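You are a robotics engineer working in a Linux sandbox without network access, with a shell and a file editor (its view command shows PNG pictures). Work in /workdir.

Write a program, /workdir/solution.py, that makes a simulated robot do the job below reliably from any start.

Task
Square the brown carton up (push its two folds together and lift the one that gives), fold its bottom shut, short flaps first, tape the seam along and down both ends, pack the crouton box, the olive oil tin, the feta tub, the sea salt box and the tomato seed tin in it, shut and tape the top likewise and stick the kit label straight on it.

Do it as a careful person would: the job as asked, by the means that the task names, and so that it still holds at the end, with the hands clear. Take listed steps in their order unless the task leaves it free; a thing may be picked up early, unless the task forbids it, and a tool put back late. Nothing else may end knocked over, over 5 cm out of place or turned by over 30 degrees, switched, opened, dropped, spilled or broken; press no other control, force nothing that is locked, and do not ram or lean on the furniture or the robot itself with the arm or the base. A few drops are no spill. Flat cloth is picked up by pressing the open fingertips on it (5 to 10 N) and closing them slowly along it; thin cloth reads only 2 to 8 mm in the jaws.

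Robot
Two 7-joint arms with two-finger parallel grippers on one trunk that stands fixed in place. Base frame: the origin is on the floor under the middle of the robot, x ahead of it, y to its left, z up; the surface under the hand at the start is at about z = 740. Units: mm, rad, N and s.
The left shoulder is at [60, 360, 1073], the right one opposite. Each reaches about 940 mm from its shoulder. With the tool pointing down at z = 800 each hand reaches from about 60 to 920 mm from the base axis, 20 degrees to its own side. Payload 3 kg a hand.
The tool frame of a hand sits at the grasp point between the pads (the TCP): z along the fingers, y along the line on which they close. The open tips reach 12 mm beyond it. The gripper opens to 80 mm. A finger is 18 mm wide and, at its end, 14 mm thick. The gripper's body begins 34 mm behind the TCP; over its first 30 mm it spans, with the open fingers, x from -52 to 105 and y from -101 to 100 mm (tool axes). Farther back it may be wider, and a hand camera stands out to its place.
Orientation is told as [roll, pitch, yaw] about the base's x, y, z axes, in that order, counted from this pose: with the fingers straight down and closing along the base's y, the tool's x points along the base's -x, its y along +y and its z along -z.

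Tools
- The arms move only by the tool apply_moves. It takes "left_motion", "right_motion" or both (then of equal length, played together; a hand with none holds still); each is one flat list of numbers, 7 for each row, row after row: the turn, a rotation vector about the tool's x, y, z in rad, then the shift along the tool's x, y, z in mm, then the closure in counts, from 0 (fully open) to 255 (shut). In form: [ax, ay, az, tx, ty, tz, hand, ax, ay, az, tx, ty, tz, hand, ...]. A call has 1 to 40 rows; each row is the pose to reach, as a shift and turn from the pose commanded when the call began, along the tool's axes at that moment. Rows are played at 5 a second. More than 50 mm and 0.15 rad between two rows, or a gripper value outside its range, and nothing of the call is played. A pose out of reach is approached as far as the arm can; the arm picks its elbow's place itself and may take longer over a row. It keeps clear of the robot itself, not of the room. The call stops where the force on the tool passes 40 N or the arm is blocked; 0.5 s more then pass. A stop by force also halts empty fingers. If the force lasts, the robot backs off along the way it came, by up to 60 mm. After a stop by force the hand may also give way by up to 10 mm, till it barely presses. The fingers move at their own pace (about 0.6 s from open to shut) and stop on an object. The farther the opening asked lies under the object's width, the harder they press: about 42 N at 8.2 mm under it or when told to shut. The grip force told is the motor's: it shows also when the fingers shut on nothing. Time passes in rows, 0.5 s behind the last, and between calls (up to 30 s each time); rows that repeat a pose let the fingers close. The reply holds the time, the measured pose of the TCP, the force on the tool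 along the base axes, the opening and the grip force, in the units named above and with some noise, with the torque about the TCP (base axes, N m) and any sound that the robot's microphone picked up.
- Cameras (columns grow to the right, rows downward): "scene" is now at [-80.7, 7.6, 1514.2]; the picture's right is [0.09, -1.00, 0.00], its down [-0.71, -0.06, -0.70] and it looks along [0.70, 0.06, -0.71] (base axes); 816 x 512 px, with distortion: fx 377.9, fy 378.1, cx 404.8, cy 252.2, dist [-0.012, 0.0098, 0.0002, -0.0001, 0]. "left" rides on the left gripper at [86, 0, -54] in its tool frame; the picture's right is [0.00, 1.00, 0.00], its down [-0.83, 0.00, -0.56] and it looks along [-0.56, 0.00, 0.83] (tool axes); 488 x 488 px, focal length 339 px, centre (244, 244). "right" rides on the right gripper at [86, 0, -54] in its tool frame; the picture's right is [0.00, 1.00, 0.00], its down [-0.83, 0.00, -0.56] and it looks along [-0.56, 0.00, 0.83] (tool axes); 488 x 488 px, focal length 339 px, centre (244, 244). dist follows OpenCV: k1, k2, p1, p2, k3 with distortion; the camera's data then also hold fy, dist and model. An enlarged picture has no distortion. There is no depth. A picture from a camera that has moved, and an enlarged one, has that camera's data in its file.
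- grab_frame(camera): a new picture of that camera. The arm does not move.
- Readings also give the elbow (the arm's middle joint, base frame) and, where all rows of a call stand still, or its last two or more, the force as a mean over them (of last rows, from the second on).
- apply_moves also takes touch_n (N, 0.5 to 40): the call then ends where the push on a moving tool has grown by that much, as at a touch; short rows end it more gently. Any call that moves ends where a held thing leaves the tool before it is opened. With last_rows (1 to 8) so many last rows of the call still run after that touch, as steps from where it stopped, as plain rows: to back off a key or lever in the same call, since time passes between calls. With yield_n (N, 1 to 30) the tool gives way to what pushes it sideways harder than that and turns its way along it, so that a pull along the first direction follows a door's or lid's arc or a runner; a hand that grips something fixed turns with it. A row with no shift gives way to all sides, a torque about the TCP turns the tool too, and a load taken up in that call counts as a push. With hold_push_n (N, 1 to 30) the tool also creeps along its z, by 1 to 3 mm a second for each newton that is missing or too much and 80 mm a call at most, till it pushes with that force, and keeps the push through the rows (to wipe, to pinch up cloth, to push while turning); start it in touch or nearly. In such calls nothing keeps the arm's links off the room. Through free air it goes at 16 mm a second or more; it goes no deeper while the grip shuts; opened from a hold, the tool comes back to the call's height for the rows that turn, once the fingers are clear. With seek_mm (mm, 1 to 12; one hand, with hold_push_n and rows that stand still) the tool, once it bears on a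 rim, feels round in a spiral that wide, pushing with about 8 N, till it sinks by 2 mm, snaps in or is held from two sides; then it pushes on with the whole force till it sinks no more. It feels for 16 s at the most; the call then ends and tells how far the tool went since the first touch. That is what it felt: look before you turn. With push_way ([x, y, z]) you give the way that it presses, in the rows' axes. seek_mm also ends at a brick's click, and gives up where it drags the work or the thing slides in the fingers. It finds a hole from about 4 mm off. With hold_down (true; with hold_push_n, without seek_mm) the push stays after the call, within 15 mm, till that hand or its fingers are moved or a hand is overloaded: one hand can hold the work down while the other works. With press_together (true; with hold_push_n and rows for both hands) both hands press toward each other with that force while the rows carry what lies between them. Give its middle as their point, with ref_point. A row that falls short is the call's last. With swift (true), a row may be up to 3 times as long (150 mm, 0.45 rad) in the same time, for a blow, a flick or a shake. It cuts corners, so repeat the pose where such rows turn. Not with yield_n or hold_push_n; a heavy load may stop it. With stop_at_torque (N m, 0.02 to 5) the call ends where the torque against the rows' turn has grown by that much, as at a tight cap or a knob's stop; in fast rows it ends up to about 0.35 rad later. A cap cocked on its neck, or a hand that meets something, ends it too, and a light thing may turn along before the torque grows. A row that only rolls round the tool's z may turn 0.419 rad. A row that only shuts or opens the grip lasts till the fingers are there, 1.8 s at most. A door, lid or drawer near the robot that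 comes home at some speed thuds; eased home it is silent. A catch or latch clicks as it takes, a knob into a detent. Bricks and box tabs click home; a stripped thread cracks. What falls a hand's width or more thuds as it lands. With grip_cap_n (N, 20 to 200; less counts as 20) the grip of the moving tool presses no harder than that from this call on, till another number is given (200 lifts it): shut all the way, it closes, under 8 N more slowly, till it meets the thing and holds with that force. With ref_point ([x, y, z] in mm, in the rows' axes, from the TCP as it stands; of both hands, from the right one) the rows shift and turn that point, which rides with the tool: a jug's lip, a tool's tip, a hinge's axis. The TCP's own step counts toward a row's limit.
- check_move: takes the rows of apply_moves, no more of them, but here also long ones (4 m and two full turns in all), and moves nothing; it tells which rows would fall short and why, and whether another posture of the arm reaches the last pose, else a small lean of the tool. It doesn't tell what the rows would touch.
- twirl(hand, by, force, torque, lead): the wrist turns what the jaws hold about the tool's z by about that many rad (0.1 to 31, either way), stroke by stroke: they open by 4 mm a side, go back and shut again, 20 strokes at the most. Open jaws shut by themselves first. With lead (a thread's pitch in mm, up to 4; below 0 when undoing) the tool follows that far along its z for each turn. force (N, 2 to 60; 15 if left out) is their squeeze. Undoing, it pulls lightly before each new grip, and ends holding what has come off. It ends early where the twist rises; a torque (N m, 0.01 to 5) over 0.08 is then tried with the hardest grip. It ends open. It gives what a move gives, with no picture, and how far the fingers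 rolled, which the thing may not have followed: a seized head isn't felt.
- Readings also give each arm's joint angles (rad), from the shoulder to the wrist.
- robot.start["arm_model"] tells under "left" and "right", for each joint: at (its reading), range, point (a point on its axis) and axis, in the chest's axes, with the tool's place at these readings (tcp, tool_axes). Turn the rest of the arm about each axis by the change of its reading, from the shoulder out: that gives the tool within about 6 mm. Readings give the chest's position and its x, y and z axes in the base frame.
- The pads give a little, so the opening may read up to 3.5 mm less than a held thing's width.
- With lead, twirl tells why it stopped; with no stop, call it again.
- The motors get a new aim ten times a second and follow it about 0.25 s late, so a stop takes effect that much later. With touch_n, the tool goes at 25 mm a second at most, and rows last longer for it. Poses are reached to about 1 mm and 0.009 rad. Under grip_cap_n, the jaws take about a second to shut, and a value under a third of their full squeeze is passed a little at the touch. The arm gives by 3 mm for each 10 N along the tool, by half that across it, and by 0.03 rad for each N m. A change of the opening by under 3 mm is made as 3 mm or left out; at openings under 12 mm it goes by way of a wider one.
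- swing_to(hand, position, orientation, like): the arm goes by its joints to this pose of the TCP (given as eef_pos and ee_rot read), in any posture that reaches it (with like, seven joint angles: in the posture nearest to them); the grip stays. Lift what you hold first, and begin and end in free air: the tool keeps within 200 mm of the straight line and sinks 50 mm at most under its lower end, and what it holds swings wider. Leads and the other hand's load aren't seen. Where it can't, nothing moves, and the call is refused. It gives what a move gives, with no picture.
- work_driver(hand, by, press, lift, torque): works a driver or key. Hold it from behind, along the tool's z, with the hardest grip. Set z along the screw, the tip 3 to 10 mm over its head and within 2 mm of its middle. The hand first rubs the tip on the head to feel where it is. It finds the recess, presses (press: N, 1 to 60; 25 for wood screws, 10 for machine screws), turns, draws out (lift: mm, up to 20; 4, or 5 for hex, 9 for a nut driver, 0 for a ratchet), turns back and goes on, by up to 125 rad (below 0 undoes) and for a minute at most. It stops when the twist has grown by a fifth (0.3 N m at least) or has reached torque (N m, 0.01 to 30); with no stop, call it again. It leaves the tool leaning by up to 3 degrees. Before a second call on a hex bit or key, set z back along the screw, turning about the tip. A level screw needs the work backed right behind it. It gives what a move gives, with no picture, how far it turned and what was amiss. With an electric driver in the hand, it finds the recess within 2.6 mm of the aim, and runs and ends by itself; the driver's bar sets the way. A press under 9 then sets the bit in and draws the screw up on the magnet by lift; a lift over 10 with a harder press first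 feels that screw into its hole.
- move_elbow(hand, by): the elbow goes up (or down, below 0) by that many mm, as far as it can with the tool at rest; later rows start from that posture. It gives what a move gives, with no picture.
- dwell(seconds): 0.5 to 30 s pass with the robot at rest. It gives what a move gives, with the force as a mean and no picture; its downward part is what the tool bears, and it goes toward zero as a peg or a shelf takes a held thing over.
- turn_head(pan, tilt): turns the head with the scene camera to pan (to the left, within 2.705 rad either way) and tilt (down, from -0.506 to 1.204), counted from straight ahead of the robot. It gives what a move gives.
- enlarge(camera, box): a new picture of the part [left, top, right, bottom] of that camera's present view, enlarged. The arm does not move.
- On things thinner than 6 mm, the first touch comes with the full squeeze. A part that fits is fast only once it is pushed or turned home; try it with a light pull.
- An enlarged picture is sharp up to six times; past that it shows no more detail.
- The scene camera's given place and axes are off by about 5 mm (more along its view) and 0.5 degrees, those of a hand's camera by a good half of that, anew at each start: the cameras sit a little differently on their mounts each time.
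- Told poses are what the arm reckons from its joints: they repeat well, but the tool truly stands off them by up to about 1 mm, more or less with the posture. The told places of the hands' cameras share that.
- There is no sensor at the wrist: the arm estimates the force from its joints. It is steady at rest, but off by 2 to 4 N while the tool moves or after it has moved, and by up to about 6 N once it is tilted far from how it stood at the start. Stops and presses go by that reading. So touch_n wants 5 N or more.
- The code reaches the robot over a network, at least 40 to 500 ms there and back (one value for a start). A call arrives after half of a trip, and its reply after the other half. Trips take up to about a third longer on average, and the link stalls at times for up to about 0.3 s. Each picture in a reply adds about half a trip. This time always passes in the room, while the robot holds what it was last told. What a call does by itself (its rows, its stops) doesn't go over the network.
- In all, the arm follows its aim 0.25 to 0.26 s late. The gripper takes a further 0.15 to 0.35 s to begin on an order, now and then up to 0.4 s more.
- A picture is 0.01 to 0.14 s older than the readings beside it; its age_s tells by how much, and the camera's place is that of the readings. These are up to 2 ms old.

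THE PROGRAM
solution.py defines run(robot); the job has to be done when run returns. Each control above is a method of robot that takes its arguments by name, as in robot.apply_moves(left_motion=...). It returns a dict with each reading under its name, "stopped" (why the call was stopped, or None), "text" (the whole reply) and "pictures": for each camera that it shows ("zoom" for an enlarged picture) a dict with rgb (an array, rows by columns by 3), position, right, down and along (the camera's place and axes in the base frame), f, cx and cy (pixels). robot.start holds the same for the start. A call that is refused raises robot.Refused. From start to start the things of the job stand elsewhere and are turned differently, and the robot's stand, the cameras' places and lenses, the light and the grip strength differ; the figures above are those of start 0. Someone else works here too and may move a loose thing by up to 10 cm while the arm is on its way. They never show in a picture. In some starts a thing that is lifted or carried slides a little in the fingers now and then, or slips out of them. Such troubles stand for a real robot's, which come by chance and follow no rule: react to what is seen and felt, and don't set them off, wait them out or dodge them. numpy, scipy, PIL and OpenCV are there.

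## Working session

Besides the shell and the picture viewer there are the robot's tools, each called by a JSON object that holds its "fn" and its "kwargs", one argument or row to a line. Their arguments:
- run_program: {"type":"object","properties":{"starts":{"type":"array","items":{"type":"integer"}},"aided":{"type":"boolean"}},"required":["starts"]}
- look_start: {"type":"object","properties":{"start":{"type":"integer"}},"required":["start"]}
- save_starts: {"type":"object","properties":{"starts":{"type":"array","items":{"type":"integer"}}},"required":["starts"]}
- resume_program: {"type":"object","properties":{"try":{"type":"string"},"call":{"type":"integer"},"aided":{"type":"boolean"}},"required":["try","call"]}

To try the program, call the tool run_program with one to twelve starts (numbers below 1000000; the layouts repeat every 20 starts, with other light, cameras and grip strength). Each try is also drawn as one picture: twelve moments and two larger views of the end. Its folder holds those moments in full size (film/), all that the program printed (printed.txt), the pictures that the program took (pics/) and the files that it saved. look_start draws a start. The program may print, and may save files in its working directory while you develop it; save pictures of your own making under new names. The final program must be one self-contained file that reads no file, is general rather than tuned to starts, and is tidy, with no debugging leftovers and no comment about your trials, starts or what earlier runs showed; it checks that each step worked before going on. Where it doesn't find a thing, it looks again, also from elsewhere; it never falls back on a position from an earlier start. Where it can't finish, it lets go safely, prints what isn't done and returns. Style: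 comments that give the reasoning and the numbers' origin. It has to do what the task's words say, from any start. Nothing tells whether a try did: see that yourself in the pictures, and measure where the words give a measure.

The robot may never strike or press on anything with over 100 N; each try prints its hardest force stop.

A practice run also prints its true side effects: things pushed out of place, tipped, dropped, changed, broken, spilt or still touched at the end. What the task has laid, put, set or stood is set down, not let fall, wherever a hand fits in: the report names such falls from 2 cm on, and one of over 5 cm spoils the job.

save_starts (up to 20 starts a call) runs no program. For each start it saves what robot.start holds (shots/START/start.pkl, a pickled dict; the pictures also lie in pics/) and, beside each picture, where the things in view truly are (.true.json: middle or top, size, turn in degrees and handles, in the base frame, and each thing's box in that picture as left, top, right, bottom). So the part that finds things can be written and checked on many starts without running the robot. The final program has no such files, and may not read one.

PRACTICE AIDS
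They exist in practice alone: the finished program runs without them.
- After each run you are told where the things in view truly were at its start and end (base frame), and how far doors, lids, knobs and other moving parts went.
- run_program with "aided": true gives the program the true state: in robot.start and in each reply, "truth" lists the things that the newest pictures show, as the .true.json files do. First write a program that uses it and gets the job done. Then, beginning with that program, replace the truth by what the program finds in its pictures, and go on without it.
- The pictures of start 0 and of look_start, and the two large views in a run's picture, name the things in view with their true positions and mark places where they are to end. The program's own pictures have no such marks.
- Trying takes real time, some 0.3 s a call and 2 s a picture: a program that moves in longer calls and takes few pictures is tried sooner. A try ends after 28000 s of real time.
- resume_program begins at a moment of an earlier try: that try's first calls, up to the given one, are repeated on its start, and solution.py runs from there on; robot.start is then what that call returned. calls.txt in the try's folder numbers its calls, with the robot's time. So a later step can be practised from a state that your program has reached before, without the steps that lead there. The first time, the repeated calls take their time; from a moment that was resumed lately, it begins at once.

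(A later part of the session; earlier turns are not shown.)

```bash
cd /workdir && ls && wc -l src/*.py solution.py && ls runs | tail -5
```

```text
dev
pics
py
runs
shots
solution.py
src
start0
sv
    87 src/00_head.py
    41 src/05_box.py
   181 src/10_arm.py
   183 src/20_move.py
   159 src/30_view.py
    89 src/32_fit.py
   228 src/35_find.py
    43 src/38_eyes.py
   230 src/40_steps.py
   190 src/45_plan.py
   120 src/50_job.py
   105 src/55_goods.py
   104 src/60_erect.py
   192 src/65_shut.py
    77 src/70_pack.py
    53 src/75_label.py
     5 src/90_run.py
  2173 solution.py
  4260 total
063_start17
063_start18
063_start19
064_start0
065_start0
```

```bash
cd /workdir && cat src/00_head.py src/05_box.py src/10_arm.py
```

```text
"""Erect, tape, pack and label the brown carton with two arms.

Units are mm, N and degrees unless a name says otherwise. A pose is (position, axes) in the base
frame; a step of a path is (position, axes, jaw opening).
"""
import functools
import itertools

import cv2
import numpy as np
from scipy import ndimage
from scipy.optimize import least_squares
from scipy.sparse import coo_matrix
from scipy.sparse.csgraph import connected_components
from scipy.spatial import cKDTree
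from scipy.spatial.distance import cdist
from scipy.spatial.transform import Rotation

HANDS = ('left', 'right')
SIDE = {'left': 1, 'right': -1}
OTHER = {'left': 'right', 'right': 'left'}
TABLE = 740.0
X, Y, Z = np.eye(3)
DOWN = np.diag([-1.0, 1.0, -1.0])  # tool axes at roll = pitch = yaw = 0


class Unfinished(Exception):
    """A step did not work and cannot be put right."""


def sin(a):
    return np.sin(np.radians(a))


def cos(a):
    return np.cos(np.radians(a))


def turn(axis, a):
    """Rotation by a about base axis 0, 1 or 2; a may be an array."""
    i, j = (axis + 1) % 3, (axis + 2) % 3
    m = np.zeros(np.shape(a) + (3, 3))
    m[..., axis, axis] = 1
    m[..., i, i] = m[..., j, j] = cos(a)
    m[..., j, i] = sin(a)
    m[..., i, j] = -sin(a)
    return m


def rx(a):
    return turn(0, a)


def ry(a):
    return turn(1, a)


def rz(a):
    return turn(2, a)


def norm(v):
    return np.linalg.norm(v, axis=-1)


def unit(v):
    v = np.asarray(v, float)
    return v / norm(v)[..., None]


def wrap(a, period=360):
    return (a + period / 2) % period - period / 2


def axes(z, x):
    """Tool axes with the fingers along z and the camera toward x."""
    z = unit(z)
    x = unit(np.asarray(x, float) - z * np.dot(x, z))
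    return np.c_[x, np.cross(z, x), z]


def rotvec(m):
    return Rotation.from_matrix(m).as_rotvec()


def rotmat(v):
    return Rotation.from_rotvec(v).as_matrix()


class Box:
    """A block: its middle, its axes and its size along them."""

    CORNERS = np.array(list(itertools.product((-1, 1), repeat=3)))

    def __init__(self, centre, axes, size):
        self.centre, self.axes, self.half = np.array(centre, float), axes, np.array(size, float) / 2

    def at(self, local):
        return self.centre + np.asarray(local, float) @ self.axes.T

    def corners(self):
        return self.at(self.CORNERS * self.half)

    def yaw(self):
        return np.degrees(np.arctan2(self.axes[1, 0], self.axes[0, 0]))

    def distance(self, points):
        """How far points lie outside; below 0 inside."""
        e = np.abs((points - self.centre) @ self.axes) - self.half
        return norm(np.maximum(e, 0)) + np.minimum(e.max(-1), 0)

    def hides(self, points, eye):
        """Whether the block lies between the eye and the points; its own outline stays seen."""
        a, d = (eye - self.centre) @ self.axes, (points - eye) @ self.axes + 1e-9
        half = np.maximum(self.half - 0.7, 0.05)
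        t0, t1 = (-half - a) / d, (half - a) / d
        enter, leave = np.minimum(t0, t1).max(-1), np.maximum(t0, t1).min(-1)
        return (enter < leave) & (enter < 1) & (leave > 0)

    def edges(self, foot=True):
        """The edges as pairs of ends; without those that stand on the table unless foot."""
        ends = [(a, b) for a, b in itertools.combinations(self.CORNERS, 2)
                if np.abs(a - b).sum() == 2 and (foot or a[2] + b[2] > -2)]
        return self.at(np.array(ends) * self.half)


def standing(xy, yaw, size, foot=TABLE):
    return Box([xy[0], xy[1], foot + size[2] / 2], rz(yaw), size)


# ---------------------------------------------------------------------------------------------
# The arms' geometry. It is that of the right arm with all joints at 0, as the arm model of the
# robot tells it; the left arm is its mirror image. Joint angles are in rad.

LIMITS = np.array([[-2.86, 2.86], [-1.73, 1.73], [-2.86, 2.86], [0.1, 3.04], [-2.86, 2.86], [-0.58, 3.12],
                   [-3.65, 2.08]])
SHOULDER = np.array([60, -360, 1073.0])
UPPER_ARM, FOREARM, WRIST = np.array([[82.5, 0, 316], [-82.5, 0, 384], [-88, 0, 207.1]])
MIRROR = {'left': np.diag([1.0, -1, 1]), 'right': np.eye(3)}

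# The hand in its tool axes, as the robot's description and the pictures show it.
HAND_BOXES = [Box((0, 0, -71), np.eye(3), (44, 202, 74)),      # body
              Box((-41, 0, -61), np.eye(3), (22, 34, 38)),     # the black box on its back
              Box((89, 0, -63), np.eye(3), (32, 32, 34)),      # camera
              Box((48, 0, -66), np.eye(3), (52, 16, 20))]      # the camera's stalk
HAND_BALLS = np.array([[0, 0, -5, 22], [0, 40, -15, 27], [0, -40, -15, 27], [0, 72, -70, 46], [0, -72, -70, 46],
                       [-5, 0, -68, 52], [89, 0, -63, 28]], float)


def skin(box, pitch=14):
    """Points on the faces of a block."""
    p = np.stack(np.meshgrid(*[np.linspace(-1, 1, int(2 * h / pitch) + 2) for h in box.half]), -1).reshape(-1, 3)
    return box.at(p[np.abs(p).max(1) == 1] * box.half)


HAND_SKIN = np.concatenate([skin(b) for b in HAND_BOXES])


def finger(opening, side):
    """A finger is 18 wide; it is 14 thick at its tip and flares to 26."""
    return np.array([(x, side * (opening / 2 + y * thick), z) for z, thick in ((12, 14), (-6, 20), (-25, 26), (-34, 26))
                     for x in (-9, 9) for y in (0, 1)])


def hand_points(step):
    p, r, opening = step
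    return p + np.concatenate([HAND_SKIN, finger(opening, 1), finger(opening, -1)]) @ r.T


def link_axes(q):
    a = np.degrees(q)
    upper = rz(a[..., 0]) @ ry(a[..., 1]) @ rz(a[..., 2])
    fore = upper @ ry(a[..., 3])
    rolled = fore @ rz(a[..., 4])
    wrist = rolled @ ry(a[..., 5])
    return upper, fore, rolled, wrist, wrist @ rz(a[..., 6])


def tool_pose(q, hand):
    upper, fore, _, wrist, tool = link_axes(q)
    m = MIRROR[hand]
    return (SHOULDER + upper @ UPPER_ARM + fore @ FOREARM + wrist @ WRIST) @ m, m @ tool @ m


def postures(step, hand):
    """Joint angles that reach a pose: four in closed form for each angle of the last joint."""
    m, q7 = MIRROR[hand], np.arange(LIMITS[6, 0] + 0.03, LIMITS[6, 1], 0.04)
    wrist = m @ step[1] @ m @ rz(-np.degrees(q7))
    w = m @ step[0] - SHOULDER - wrist @ WRIST
    a, b = norm(UPPER_ARM), norm(FOREARM)
    found = []
    with np.errstate(invalid='ignore'):
        q4 = (np.arccos(((w * w).sum(-1) - a * a - b * b) / (2 * a * b))
              + np.arctan2(UPPER_ARM[0], UPPER_ARM[2]) - np.arctan2(FOREARM[0], FOREARM[2]))
        u, v = FOREARM + UPPER_ARM @ ry(np.degrees(q4)), np.einsum('nji,nj->ni', wrist, w)
        for bend in (1, -1):
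            reach = bend * np.sqrt(u[:, 0] ** 2 - v[:, 1] ** 2)
            q5 = np.arctan2(0, u[:, 0]) - np.arctan2(v[:, 1], reach)
            q6 = np.arctan2(reach, u[:, 2]) - np.arctan2(v[:, 0], v[:, 2])
            upper = wrist @ ry(-np.degrees(q6)) @ rz(-np.degrees(q5)) @ ry(-np.degrees(q4))
            for s in (1, -1):
                found.append(np.stack([np.arctan2(s * upper[:, 1, 2], s * upper[:, 0, 2]),
                                       s * np.arccos(np.clip(upper[:, 2, 2], -1, 1)),
                                       np.arctan2(s * upper[:, 2, 1], -s * upper[:, 2, 0]), q4, q5, q6, q7], -1))
    middle = LIMITS.mean(1)
    q = middle + wrap(np.concatenate(found) - middle, 2 * np.pi)
    return q[joint_margin(q) > 0]


def joint_margin(q):
    return np.nan_to_num(np.minimum(q - LIMITS[:, 0], LIMITS[:, 1] - q).min(-1), nan=-1)


ARM_RADII = np.array([62, 62, 62, 58, 58, 60, 60, 52, 42, 42, 54, 54, 50, 48, 48, 48, 48], float)


def arm_balls(q, hand):
    """Middles of the balls (ARM_RADII) that cover upper arm, elbow, forearm and wrist."""
    upper, fore, rolled, wrist, _ = link_axes(q)
    elbow = SHOULDER + upper @ UPPER_ARM
    joint = elbow + fore @ FOREARM
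    parts = [(SHOULDER + 0 * elbow, upper, [(0, 0, 120), (0, 0, 190), (0, 0, 250)]),
             (elbow, upper, [(0, -55, 0), (0, 55, 0)]),
             (joint, rolled, [(0, 0, -290), (0, 0, -230), (0, 35, -170), (0, 80, -120), (0, 80, -70), (0, 40, 0),
                              (0, 76, 0), (0, 0, 0)]),
             (joint, wrist, [(-88, 0, t) for t in (-30, 3, 35, 70)])]
    return np.concatenate([o[..., None, :] + np.array(p, float) @ np.swapaxes(r, -1, -2) for o, r, p in parts],
                          -2) @ MIRROR[hand]


def all_balls(q, hand, load):
    """Middles and radii of the balls that cover the arm, the hand and its load (tool axes)."""
    p, r = tool_pose(q, hand)
    carried = np.r_[HAND_BALLS, load]
    return (np.concatenate([arm_balls(q, hand), p[..., None, :] + carried[:, :3] @ np.swapaxes(r, -1, -2)], -2),
            np.r_[ARM_RADII, carried[:, 3]])


def ball_gap(centres, radii, hand, boxes, other=None):
    """The least room between the balls of an arm and the table, the robot and the blocks."""
    x, y, z = np.moveaxis(centres, -1, 0)
    # Toward the sides the table holds things up to 110 mm high that are not looked at.
    gap = z - TABLE - np.clip((np.abs(y) + radii - 560) * 1.5, 0, 110)
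    gap = np.minimum(gap, np.hypot(x + 110, y) - 90)  # trunk and head
    post = np.hypot(x - SHOULDER[0], y - SHOULDER[1] * -SIDE[hand]) - 72 + np.maximum(0, z - 1130)
    gap[..., 10:] = np.minimum(gap, post)[..., 10:]
    for box in boxes:
        gap = np.minimum(gap, box.distance(centres))
    if other is not None:
        gap = np.minimum(gap, (norm(centres[..., None, :] - other[0]) - other[1]).min(-1))
    gap = (gap - radii).min(-1)
    n = len(ARM_RADII)
    if len(radii) > n:  # the hand against its own upper arm
        own = norm(centres[..., n:, None, :] - centres[..., None, :7, :]) - radii[n:, None] - radii[:7]
        gap = np.minimum(gap, own.min((-1, -2)))
    return gap


def chains(path, hand, boxes, other=None):
    """For each posture at the first step: the best worst margin along the path from it.

    The margin is the distance from the joints' limits in rad, or the arm's room in units of
    100 mm. No joint may jump by over 0.55 rad from one step to the next.
    """
    later, worst = None, None
    for step in path[::-1]:
        q = postures(step, hand)
        if not len(q):
            return q, np.zeros(0)
        margin = np.minimum(joint_margin(q), ball_gap(arm_balls(q, hand), ARM_RADII, hand, boxes, other) / 100)
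        if later is not None:
            jump = cdist(q, later, 'chebyshev')
            margin = np.minimum(margin, np.where(jump < 0.55, worst, -1).max(1))
        later, worst = q, margin
    return later, worst


def route(start, goal, gap, need=30):
    """Corners of a way through joint space that keeps the room; two trees grow till they meet."""
    rng = np.random.default_rng(0)
    ends = gap(np.array([start, goal]))

    def free(a, b):
        q = np.linspace(a, b, int(np.abs(b - a).max() / 0.04) + 2)
        # Near its ends the way cannot have more room than they have.
        least = np.minimum(ends[0] - 3 + 40 * np.abs(q - start).max(1), ends[1] - 3 + 40 * np.abs(q - goal).max(1))
        return (gap(q) >= np.minimum(need, least)).all()

    if free(start, goal):
        return [start, goal]
    trees = [[start]], [[goal]]  # each branch is kept as its whole way from the root
    for i in range(4000):
        mine, theirs = trees[i % 2], trees[1 - i % 2]
        q = start + (goal - start) * rng.random() + rng.normal(0, rng.choice((0.3, 0.9)), 7)
        q = np.clip(q, LIMITS[:, 0] + 0.1, LIMITS[:, 1] - 0.1)
        branch = mine[norm(np.array([b[-1] for b in mine]) - q).argmin()]
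        q = branch[-1] + (q - branch[-1]) * min(1, 0.8 / norm(q - branch[-1]))
        if not free(branch[-1], q):
            continue
        mine.append(branch + [q])
        rest = theirs[norm(np.array([b[-1] for b in theirs]) - q).argmin()]
        if free(q, rest[-1]):
            way = (mine[-1] + rest[::-1])[::1 - 2 * (i % 2)]
            corners, at = [start], 0
            while at < len(way) - 1:
                at = next(j for j in range(len(way) - 1, at, -1) if j == at + 1 or free(way[at], way[j]))
                corners.append(way[at])
            return corners
    return None
```

```bash
cd /workdir && cat src/20_move.py src/40_steps.py
```

```text
# ---------------------------------------------------------------------------------------------
# Moving

FAST, SLOW, CREEP = 45, 11, 3  # mm a row. A knock rises by about 5 N for each mm a row.
NO_LOAD = np.zeros((0, 4))
EASY = np.array([0.3, 0.2, 0.1, 2.0, 0, 1.2, 0])  # elbow up, forearm not twisted


class Stopped(Exception):
    """A move did not get to its end."""


def shifted(step, by, opening=None):
    return step[0] + by, step[1], step[2] if opening is None else opening


def back(step, by, opening=None):
    """The step drawn back along the fingers."""
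    return shifted(step, -by * step[1][:, 2], opening)


def between(a, b, part):
    return a[0] + (b[0] - a[0]) * part, a[1] @ rotmat(rotvec(a[1].T @ b[1]) * part), b[2]


def distance(a, b):
    """Shift (mm) and turn (rad) between two poses."""
    return norm(b[0] - a[0]), norm(rotvec(a[1].T @ b[1]))


def filled(paths, pace, turning=None):
    """Paths of equal length with steps put in, so that none is longer than the pace."""
    turning = turning or min(0.14, max(0.05, pace / 130))
    out = [[p[0]] for p in paths]
    for i in range(1, len(paths[0])):
        n = max(int(np.ceil(max(s / pace, t / turning, 1e-3))) for s, t in (distance(p[i - 1], p[i]) for p in paths))
        for o, p in zip(out, paths):
            o += [between(p[i - 1], p[i], k / n) for k in range(1, n + 1)]
    return out


class Arms:
    """Keeps each hand's aim, as rows are counted from it, and the last readings."""

    def __init__(self, robot):
        self.robot, self.reading = robot, robot.start
        self.aim = {h: (*self.pose(h), 80) for h in HANDS}
        self.load = {h: NO_LOAD for h in HANDS}
        self.heard = ''

    def pose(self, hand):
        turned = Rotation.from_euler('xyz', self.reading[hand + '_ee_rot']).as_matrix()
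        return np.array(self.reading[hand + '_eef_pos'], float), turned @ DOWN

    def joints(self, hand):
        return np.array(self.reading[hand + '_joint angles'], float)

    def force(self, hand):
        return np.array(self.reading[hand + '_ft_force'], float)

    def opening(self, hand):
        return self.reading[hand + '_opening']

    def balls(self, hand):
        return all_balls(self.joints(hand), hand, self.load[hand])

    def anchor(self, *hands):
        """Count from where a free hand really is; that takes out its sag and its lag."""
        for h in hands:
            self.aim[h] = (*self.pose(h), self.aim[h][2])

    def take(self, reply):
        self.reading = reply
        self.heard += ' '.join(t for t in reply['text'].split('\n') if t.startswith('heard'))

    def rows(self, hand, steps):
        p0, r0, _ = self.aim[hand]
        return [float(v) for p, r, opening in steps
                for v in (*rotvec(r0.T @ r), *(r0.T @ (p - p0)), round(255 * (1 - opening / 80)))]

    def move(self, pace=SLOW, rest=1, touch=None, cap=None, **paths):
        """Take one hand or both through their steps. With touch, tells whether a touch ended it."""
        hands = list(paths)
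        steps = filled([[self.aim[h]] + list(paths[h]) for h in hands], pace)
        steps = [s[1:] + s[-1:] * rest for s in steps]
        options = {k: v for k, v in (('touch_n', touch), ('grip_cap_n', cap)) if v}
        self.heard = ''
        for i in range(0, len(steps[0]), 40):
            part = {h: s[i:i + 40] for h, s in zip(hands, steps)}
            self.take(self.robot.apply_moves(**{h + '_motion': self.rows(h, s) for h, s in part.items()}, **options))
            self.aim.update({h: s[-1] for h, s in part.items()})
            why = self.reading['stopped']
            if not why and any(np.greater(distance(self.pose(h), self.aim[h]), (16, 0.12)).any() for h in hands):
                why = 'out of reach'
            if why:
                self.anchor(*hands)
                if touch and 'touch' in why:
                    return True
                raise Stopped(why + self.reading['text'].split('chest')[-1][-200:] * (why == 'out of reach'))  # DEV
                raise Stopped(why)
        return False

    def jaws(self, cap=None, rest=3, **openings):
        self.move(rest=rest, cap=cap, **{h: [shifted(self.aim[h], 0, o)] for h, o in openings.items()})

    def press(self, force, reach, rest=None, **ways):
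        """Feel forward, each hand along its way, till it pushes with the force; False if none is met.

        The arms give by about 0.3 mm for each newton. rest: the forces that were read in free air.
        """
        rest, gone = rest or {h: self.force(h) for h in ways}, dict.fromkeys(ways, 0.0)
        for _ in range(25):
            lack = {h: force + (self.force(h) - rest[h]) @ way for h, way in ways.items()}
            if all(-0.5 * force < miss < 0.15 * force for miss in lack.values()):
                return True
            if max(gone.values()) > reach:
                break
            step = {h: np.clip(0.28 * miss, -3, 3) for h, miss in lack.items()}
            gone = {h: gone[h] + step[h] for h in ways}
            self.move(CREEP, **{h: [shifted(self.aim[h], step[h] * way)] for h, way in ways.items()})
        return False

    def settle(self, limit, **goals):
        """Make up for the arms' give: aim beyond the goals, by up to the limit, till they are reached."""
        for _ in range(4):
            miss = {h: goal[0] - self.pose(h)[0] for h, goal in goals.items()}
            if max(norm(m) for m in miss.values()) < 1:
                break
            for h, goal in goals.items():
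                beyond = self.aim[h][0] + miss[h] - goal[0]
                miss[h] = shifted(goal, beyond * min(1, limit / (norm(beyond) + 1e-6)))
            self.move(CREEP, **{h: [step] for h, step in miss.items()})

    def nudge(self, pace=SLOW, **shifts):
        self.move(pace, **{h: [shifted(self.aim[h], by)] for h, by in shifts.items()})

    def reaches(self, **paths):
        """Whether the robot says that it can follow the paths from its present posture."""
        count = len(next(iter(paths.values())))
        keep = np.unique(np.linspace(0, count - 1, 40).round().astype(int))
        reply = self.robot.check_move(**{h + '_motion': self.rows(h, [p[i] for i in keep]) for h, p in paths.items()})
        return 'short' not in reply['text']

    def swing(self, hand, step, like):
        roll_pitch_yaw = Rotation.from_matrix(step[1] @ DOWN).as_euler('xyz')
        self.take(self.robot.swing_to(hand=hand, position=step[0].tolist(), orientation=roll_pitch_yaw.tolist(),
                                      like=like.tolist()))
        self.anchor(hand)
        if self.reading['stopped']:
            raise Stopped(self.reading['stopped'])

    def travel(self, hand, path, boxes):
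        """Go to the path's first step, round the blocks, in a posture that suits the whole path."""
        other = self.balls(OTHER[hand])
        q, margin = chains(filled([path], 60, 0.25)[0], hand, boxes)
        if not len(q) or margin.max() <= 0:
            raise Stopped(f'no posture of the {hand} arm fits')

        def gap(q):
            return ball_gap(*all_balls(q, hand, self.load[hand]), hand, boxes, other)

        now = self.joints(hand)
        worth = np.minimum(np.minimum(margin, 0.3), gap(q) / 50 + 0.1) - 0.04 * norm(q - now) - 0.04 * norm(q - EASY)
        way = route(now, q[worth.argmax()], gap)
        if way is None:
            raise Stopped(f'no free way for the {hand} arm')
        for a, b in zip(way, way[1:]):
            # swing_to takes only ways on which the tool goes nearly straight, so go in short legs.
            todo = list(np.linspace(a, b, int(np.abs(b - a).max() / 0.9) + 2)[1:])
            while todo:
                step = (*tool_pose(todo[0], hand), self.aim[hand][2])
                try:
                    self.swing(hand, step, todo[0])
                except self.robot.Refused:
                    if np.abs(todo[0] - a).max() > 0.2:
                        todo.insert(0, (a + todo[0]) / 2)
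                        continue
                    self.move(FAST, **{hand: [step]})
                a = todo.pop(0)
        self.move(**{hand: [path[0]]})
        self.anchor(hand)


# ---------------------------------------------------------------------------------------------
# Where the hands go on the carton
#
# It is 240 by 170 inside, of 3.5 mm card; its walls are 101 high and its flaps 87 long. The hinges
# lie on the inner faces, those of the long flaps 4 mm above those of the short ones.

CARD, LONG, SHORT, FLAP = 3.5, 240, 170, 87
END, FLANK = LONG / 2 + CARD, SHORT / 2 + CARD  # the outer faces, from the middle


def tip_on(point, normal, r, opening):
    """The step that puts the fingertips' rear edge at a point of a face with this outward normal.

    That edge is the one away from the camera. Where the front edge would cut into the face, the
    tips rest on that one.
    """
    return np.array(point, float) - r @ (-9, 0, 12) + normal * max(0, -18 * (r[:, 0] @ normal)), r, opening


def placed(step, origin, frame):
    return origin + frame @ step[0], frame @ step[1], step[2]


def pair(steps):
    """Steps of (left, right) as the two paths of a move."""
    return dict(zip(HANDS, zip(*steps)))


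def leaning(side, lean):
    """Fingers down, camera toward +y or -y, and the wrist leaning that way."""
    return axes((0, -side * sin(lean), -cos(lean)), (0, side * cos(lean), -sin(lean)))


# The fingers take the folds this far toward the bottom flaps. When the tube has been stood on end,
# the hands, then upright, end that much higher over the things on the table.
FOLD_OFFSET, FOLD_OPENING = 22, 20


def folds(flat, angle, gap=0, up=0):
    """Both hands at the folds of the carton as it opens; angle is that inside the folds.

    The crease between the lower walls stays on the table. The right fold is the one that gives: the
    right fingers lean over it, so as to push on its upper layer, and lift it as they push. From 55
    degrees on the long wall rises too, which keeps the line between the folds level.
    """
    tilt = max(0, min(angle - 55, np.interp(angle, (55, 90, 120), (16, 35, 45))))
    crease = np.array([-FOLD_OFFSET, -35, TABLE + 5 + up])
    left = crease + Z + LONG * np.array([0, cos(tilt), sin(tilt)])
    right = crease + SHORT * np.array([0, -cos(angle - tilt), sin(angle - tilt)])
    # The arms give under the 10 N that it takes to start the folds; after that it takes 2 N.
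    squeeze = (np.interp(angle, (2, 8, 14, 25, 60, 90), (2, 4, 3, 0, -2, -3)) - gap) * unit(left - right)
    steps = []
    for side, point, lean, height in ((1, left, np.interp(angle - tilt, (55, 80, 90), (4, 35, 55)), 2.8),
                                      (-1, right, np.interp(angle, (0, 50, 90, 135), (-12, -20, 0, 50)), 9)):
        r = leaning(side, lean)
        step = (point - side * squeeze - r @ (-9, 0, 12 - height), r, FOLD_OPENING)
        steps.append(placed(step, np.r_[flat[:2], 0], rz(flat[2])))
    return steps


def tube_grip(centre, frame, gap, lean=78):
    """Both hands on the short walls of the tube, opened to its stop at 135 degrees.

    There it is rigid, and the folds lie straight across from each other. The fingers hold on a
    wall only within some 15 degrees of its normal.
    """
    return [placed(tip_on((-FOLD_OFFSET, s * (FLANK + gap), 8 * s), s * Y, leaning(s, lean), FOLD_OPENING), centre, frame)
            for s in (1, -1)]


def tube_turn(xy, yaw):
    """The tube is stood on end in the air, bottom flaps up. Its corners sweep a radius of 220 mm."""
    return [tube_grip(np.r_[xy, TABLE + 290], rz(yaw * u) @ ry(90 * u), -4) for u in np.linspace(0, 1, 7)]


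def tube_release(xy, yaw):
    """The hands leave the tube that stands on end. It follows them for 45 mm."""
    return [tube_grip(np.r_[xy, TABLE + 137 + up], rz(yaw) @ ry(90), gap)
            for gap, up in ((-4, 0), (30, 0), (70, 25), (75, 190))]


class Carton:
    """The squared carton: x across the seam and away from the robot, y along it to the left.

    Heights count from the hinges of the upper short flaps. Bottom up, it stands on its top flaps.
    """

    def __init__(self, xy, yaw, bottom_up, skew=0, flaps=(0, 0, 0, 0)):
        self.xy, self.yaw, self.bottom_up, self.skew = np.array(xy, float), yaw, bottom_up, skew
        self.flaps = np.array(flaps, float)  # near, far, right, left; 0 is upright and 90 is shut
        self.origin = np.r_[self.xy, TABLE + (182.5 if bottom_up else 98.5)]
        self.frame = rz(yaw)

    def step(self, step):
        return placed(step, self.origin, self.frame)

    def at(self, local):
        return self.origin + np.asarray(local, float) @ self.frame.T

    def block(self):
        """All the room that it takes up."""
        rise = FLAP * cos(min(self.flaps.min(), 90)) + 8
        return standing(self.xy, self.yaw, (2 * FLANK + 4, 2 * END + 4 + SHORT * abs(sin(self.skew)),
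                                            self.origin[2] + rise - TABLE))

    def outline(self):
        """Its edges and its panels."""
        edges, panels, askew = [], [], rz(self.skew)
        sides = [(s * SHORT / 2 * askew @ X, s * X, LONG, 4) for s in (-1, 1)]
        sides += [(s * LONG / 2 * Y, s * askew @ Y, SHORT, 0) for s in (-1, 1)]
        for (middle, out, width, level), bent in zip(sides, self.flaps):
            hinge = self.at(middle + level * Z)
            for length, angle, inset in ((TABLE - hinge[2], 0, -1), (FLAP, bent, 5)):
                frame = self.frame @ axes(Z * cos(angle) - out * sin(angle), out * cos(angle) + Z * sin(angle))
                panels.append(Box(hinge + frame @ (CARD / 2, 0, length / 2), frame, (CARD, width - inset, abs(length))))
                rim = np.array([(1, 1, -1), (1, 1, 1), (1, -1, 1), (1, -1, -1), (1, 1, -1)]) * panels[-1].half
                edges.append(line(*panels[-1].at(rim[:5 if length < 0 else 4])))
            edges.append(line(*panels[-1].at(rim[1:3] * (-1, 1, 1))))
        return np.concatenate(edges), panels

    def view_from(self, side):
        """A hand over one end, its camera looking down into the carton."""
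        return self.step((np.array([0, side * 190, 165.0]), leaning(side, 0), 80))

    def short_flap_grip(self, side, opening, up=0):
        """Jaws from above over a short flap, 30 mm down it."""
        return self.step((np.array([0, side * (END - CARD / 2), 69 + up]), rz(self.skew) @ DOWN, opening))

    def straddle(self, side, angle, radius, opening, roll=0, gap=0, out=0, up=0):
        """A hand at one end, its jaws astride the near long flap's side edge.

        The inner finger is on the short flap, which stands at the angle, at the radius from its
        hinge. roll turns the hand with the long flap.
        """
        r = axes((0, -side * cos(25), -sin(25)), Z)
        along, normal = np.array([0, -side * sin(angle), cos(angle)]), np.array([0, side * cos(angle), sin(angle)])
        point = (-FLANK + CARD / 2, side * (LONG / 2 + out), up) + along * radius + normal * (CARD + gap)
        hinge = np.array([-SHORT / 2, 0, 4])
        return self.step(placed(shifted(tip_on(point, normal, r, opening), -hinge), hinge, ry(roll)))

    def folding(self, side):
        """The way of a hand while it holds the short flaps down and bends the near long flap over them."""
        down = lambda *roll, **more: self.straddle(side, 89.5, 22.5, 0, *roll, **more)
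        way = [self.straddle(side, 0, 35, 24, gap=35, up=110), self.straddle(side, 0, 35, 24, gap=35), down(), down(38)]
        if side < 0:
            return way + [down(34, up=25, out=50)]
        return way + [down(34, up=42), down(54, up=42), down(54, up=42, out=50)]

    def push(self, side, angle, gap=0):
        """Shut fingers on a long flap: the right hand's on the near one (side -1), the left's on the far one.

        The hands stand back to back, as close as they can, so that their pushes hardly turn the carton.
        The right one leans toward the robot, out of the far flap's way. The fingertips, 28 mm across,
        roll from their inner edge to their outer one and never slide.
        """
        along, normal = np.array([-side * sin(angle), 0, cos(angle)]), np.array([side * cos(angle), 0, sin(angle)])
        r = ry(-28 * (side < 0)) @ leaning(side, 15)
        edge = -14 if r[:, 1] @ normal > -0.01 else 14
        point = (side * SHORT / 2, side * 28, 4) + along * (54 - edge)
        return self.step((point + normal * (CARD + gap) - r @ (-9, edge, 12), r, 0))

    def fingers_on(self, side, x, y, height, opening, lean=0):
        """Fingertips over the shut top, the camera and the lean toward the hand's own end."""
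        return self.step(tip_on((x, y, 7.5 + height), Z, leaning(side, lean), opening))

    def gun(self, y, height, angle):
        """The gun's origin and axes with its roller across the seam; at angle 0 it points down."""
        ahead = np.array([0, sin(angle), -cos(angle)])
        return self.at((0, y, 7.5 + height)), self.frame @ axes(-X, ahead)

    def inside(self, y, z, opening, lean=0):
        """A hand in the open carton. It is 157 deep with its camera and fits only at x = 26."""
        return self.at((26, y, z - self.origin[2])), self.frame @ rx(lean) @ DOWN, opening

    def label(self, laid, up=0, opening=0, away=0):
        """The left hand as it rolls the label out over the near flap and half of the tape."""
        r = axes((0, -cos(62), -sin(62)), X)
        return self.step((np.array([-42, laid - 57, 7.5 + up]) - r[:, 2] * (109.5 - laid + away), r, opening))


def find_carton(views, guess, others, spread):
    """The carton near the guess, and the share of its edges that were seen.

    spread: how far off the guess may be in place, in yaw, in skew and in the flaps' angles.
    """
    def carton(x):
        return Carton(x[:2], x[2], guess.bottom_up, x[3], x[4:])

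    x = np.r_[guess.xy, guess.yaw, guess.skew, guess.flaps]
    spread = np.repeat(spread, (2, 1, 1, 4))
    # The flaps are fitted when the place is known, as the search is surer with fewer unknowns.
    for part in ((1, 1, 1, 1, 0, 0, 0, 0), (0, 0, 0, 0, 1, 1, 1, 1), (0.3,) * 8):
        x, quality = fit(lambda x: carton(x).outline(), x, spread * part + 1e-3, views, others, 12, (1, 0.3))
    return carton(x), quality


def wall_grip(centre, yaw, roll, gap, tilt=None):
    """Open jaws against both end walls; roll turns the carton over, about its seam.

    The wrists lean up by 12 degrees at both ends of the turn; the camera starts below.
    """
    tilt = 12 * (roll / 90 - 1) if tilt is None else tilt
    return [placed(tip_on((0, s * (END + gap), 9), s * Y, axes((0, -s * cos(tilt), sin(tilt)), -Z), 80),
                   centre, rz(yaw) @ ry(roll)) for s in (1, -1)]


def turn_over(start, goal, height, gap=-3.3):
    """The steps that turn the carton over; it is held at this height when bottom up."""
    top = TABLE + 235  # its open flaps then clear the feeder
    steps = [wall_grip(np.r_[start.xy, z], start.yaw, 0, gap) for z in (height, top)]
    steps += [wall_grip(np.r_[start.xy + (goal.xy - start.xy) * u, top], start.yaw + (goal.yaw - start.yaw) * u,
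                        180 * u, gap) for u in np.linspace(0, 1, 13)[1:]]
    return steps + [wall_grip(np.r_[goal.xy, 2 * TABLE + 190 - height], goal.yaw, 180, gap)]


# The jaws take the handle at its front end, near the gun's centre of weight. They lean 25 degrees
# toward the roller, which keeps the wrist within its range all the way round the carton.
GUN_GRIP = (np.array([-176, 32.7, 5.0]), ry(-25) @ DOWN @ rz(180), 0)

# The roller's way (y, height, the gun's angle): up the right end, along the seam, down the left end.
TAPE_WAY = [(-175, -50, 5), (-136, -50, 5), (-136, 12, 5), (0, 12, 5), (112, 12, 5), (112, 12, -58), (136, 12, -58),
            (136, -62, -58), (136, -62, -35), (175, -30, -35)]


def label_grip(label, opening):
    """The label's first 28.5 mm stand out over the feeder's bar and tip up into the slanting jaws."""
    r = axes((cos(50), 0, -sin(50)), Y)
    return placed((np.array([-28.5, 0, 0]) - 24 * r[:, 2], r, opening), np.r_[label[:2], LABEL_LEVEL], rz(label[2]))
```

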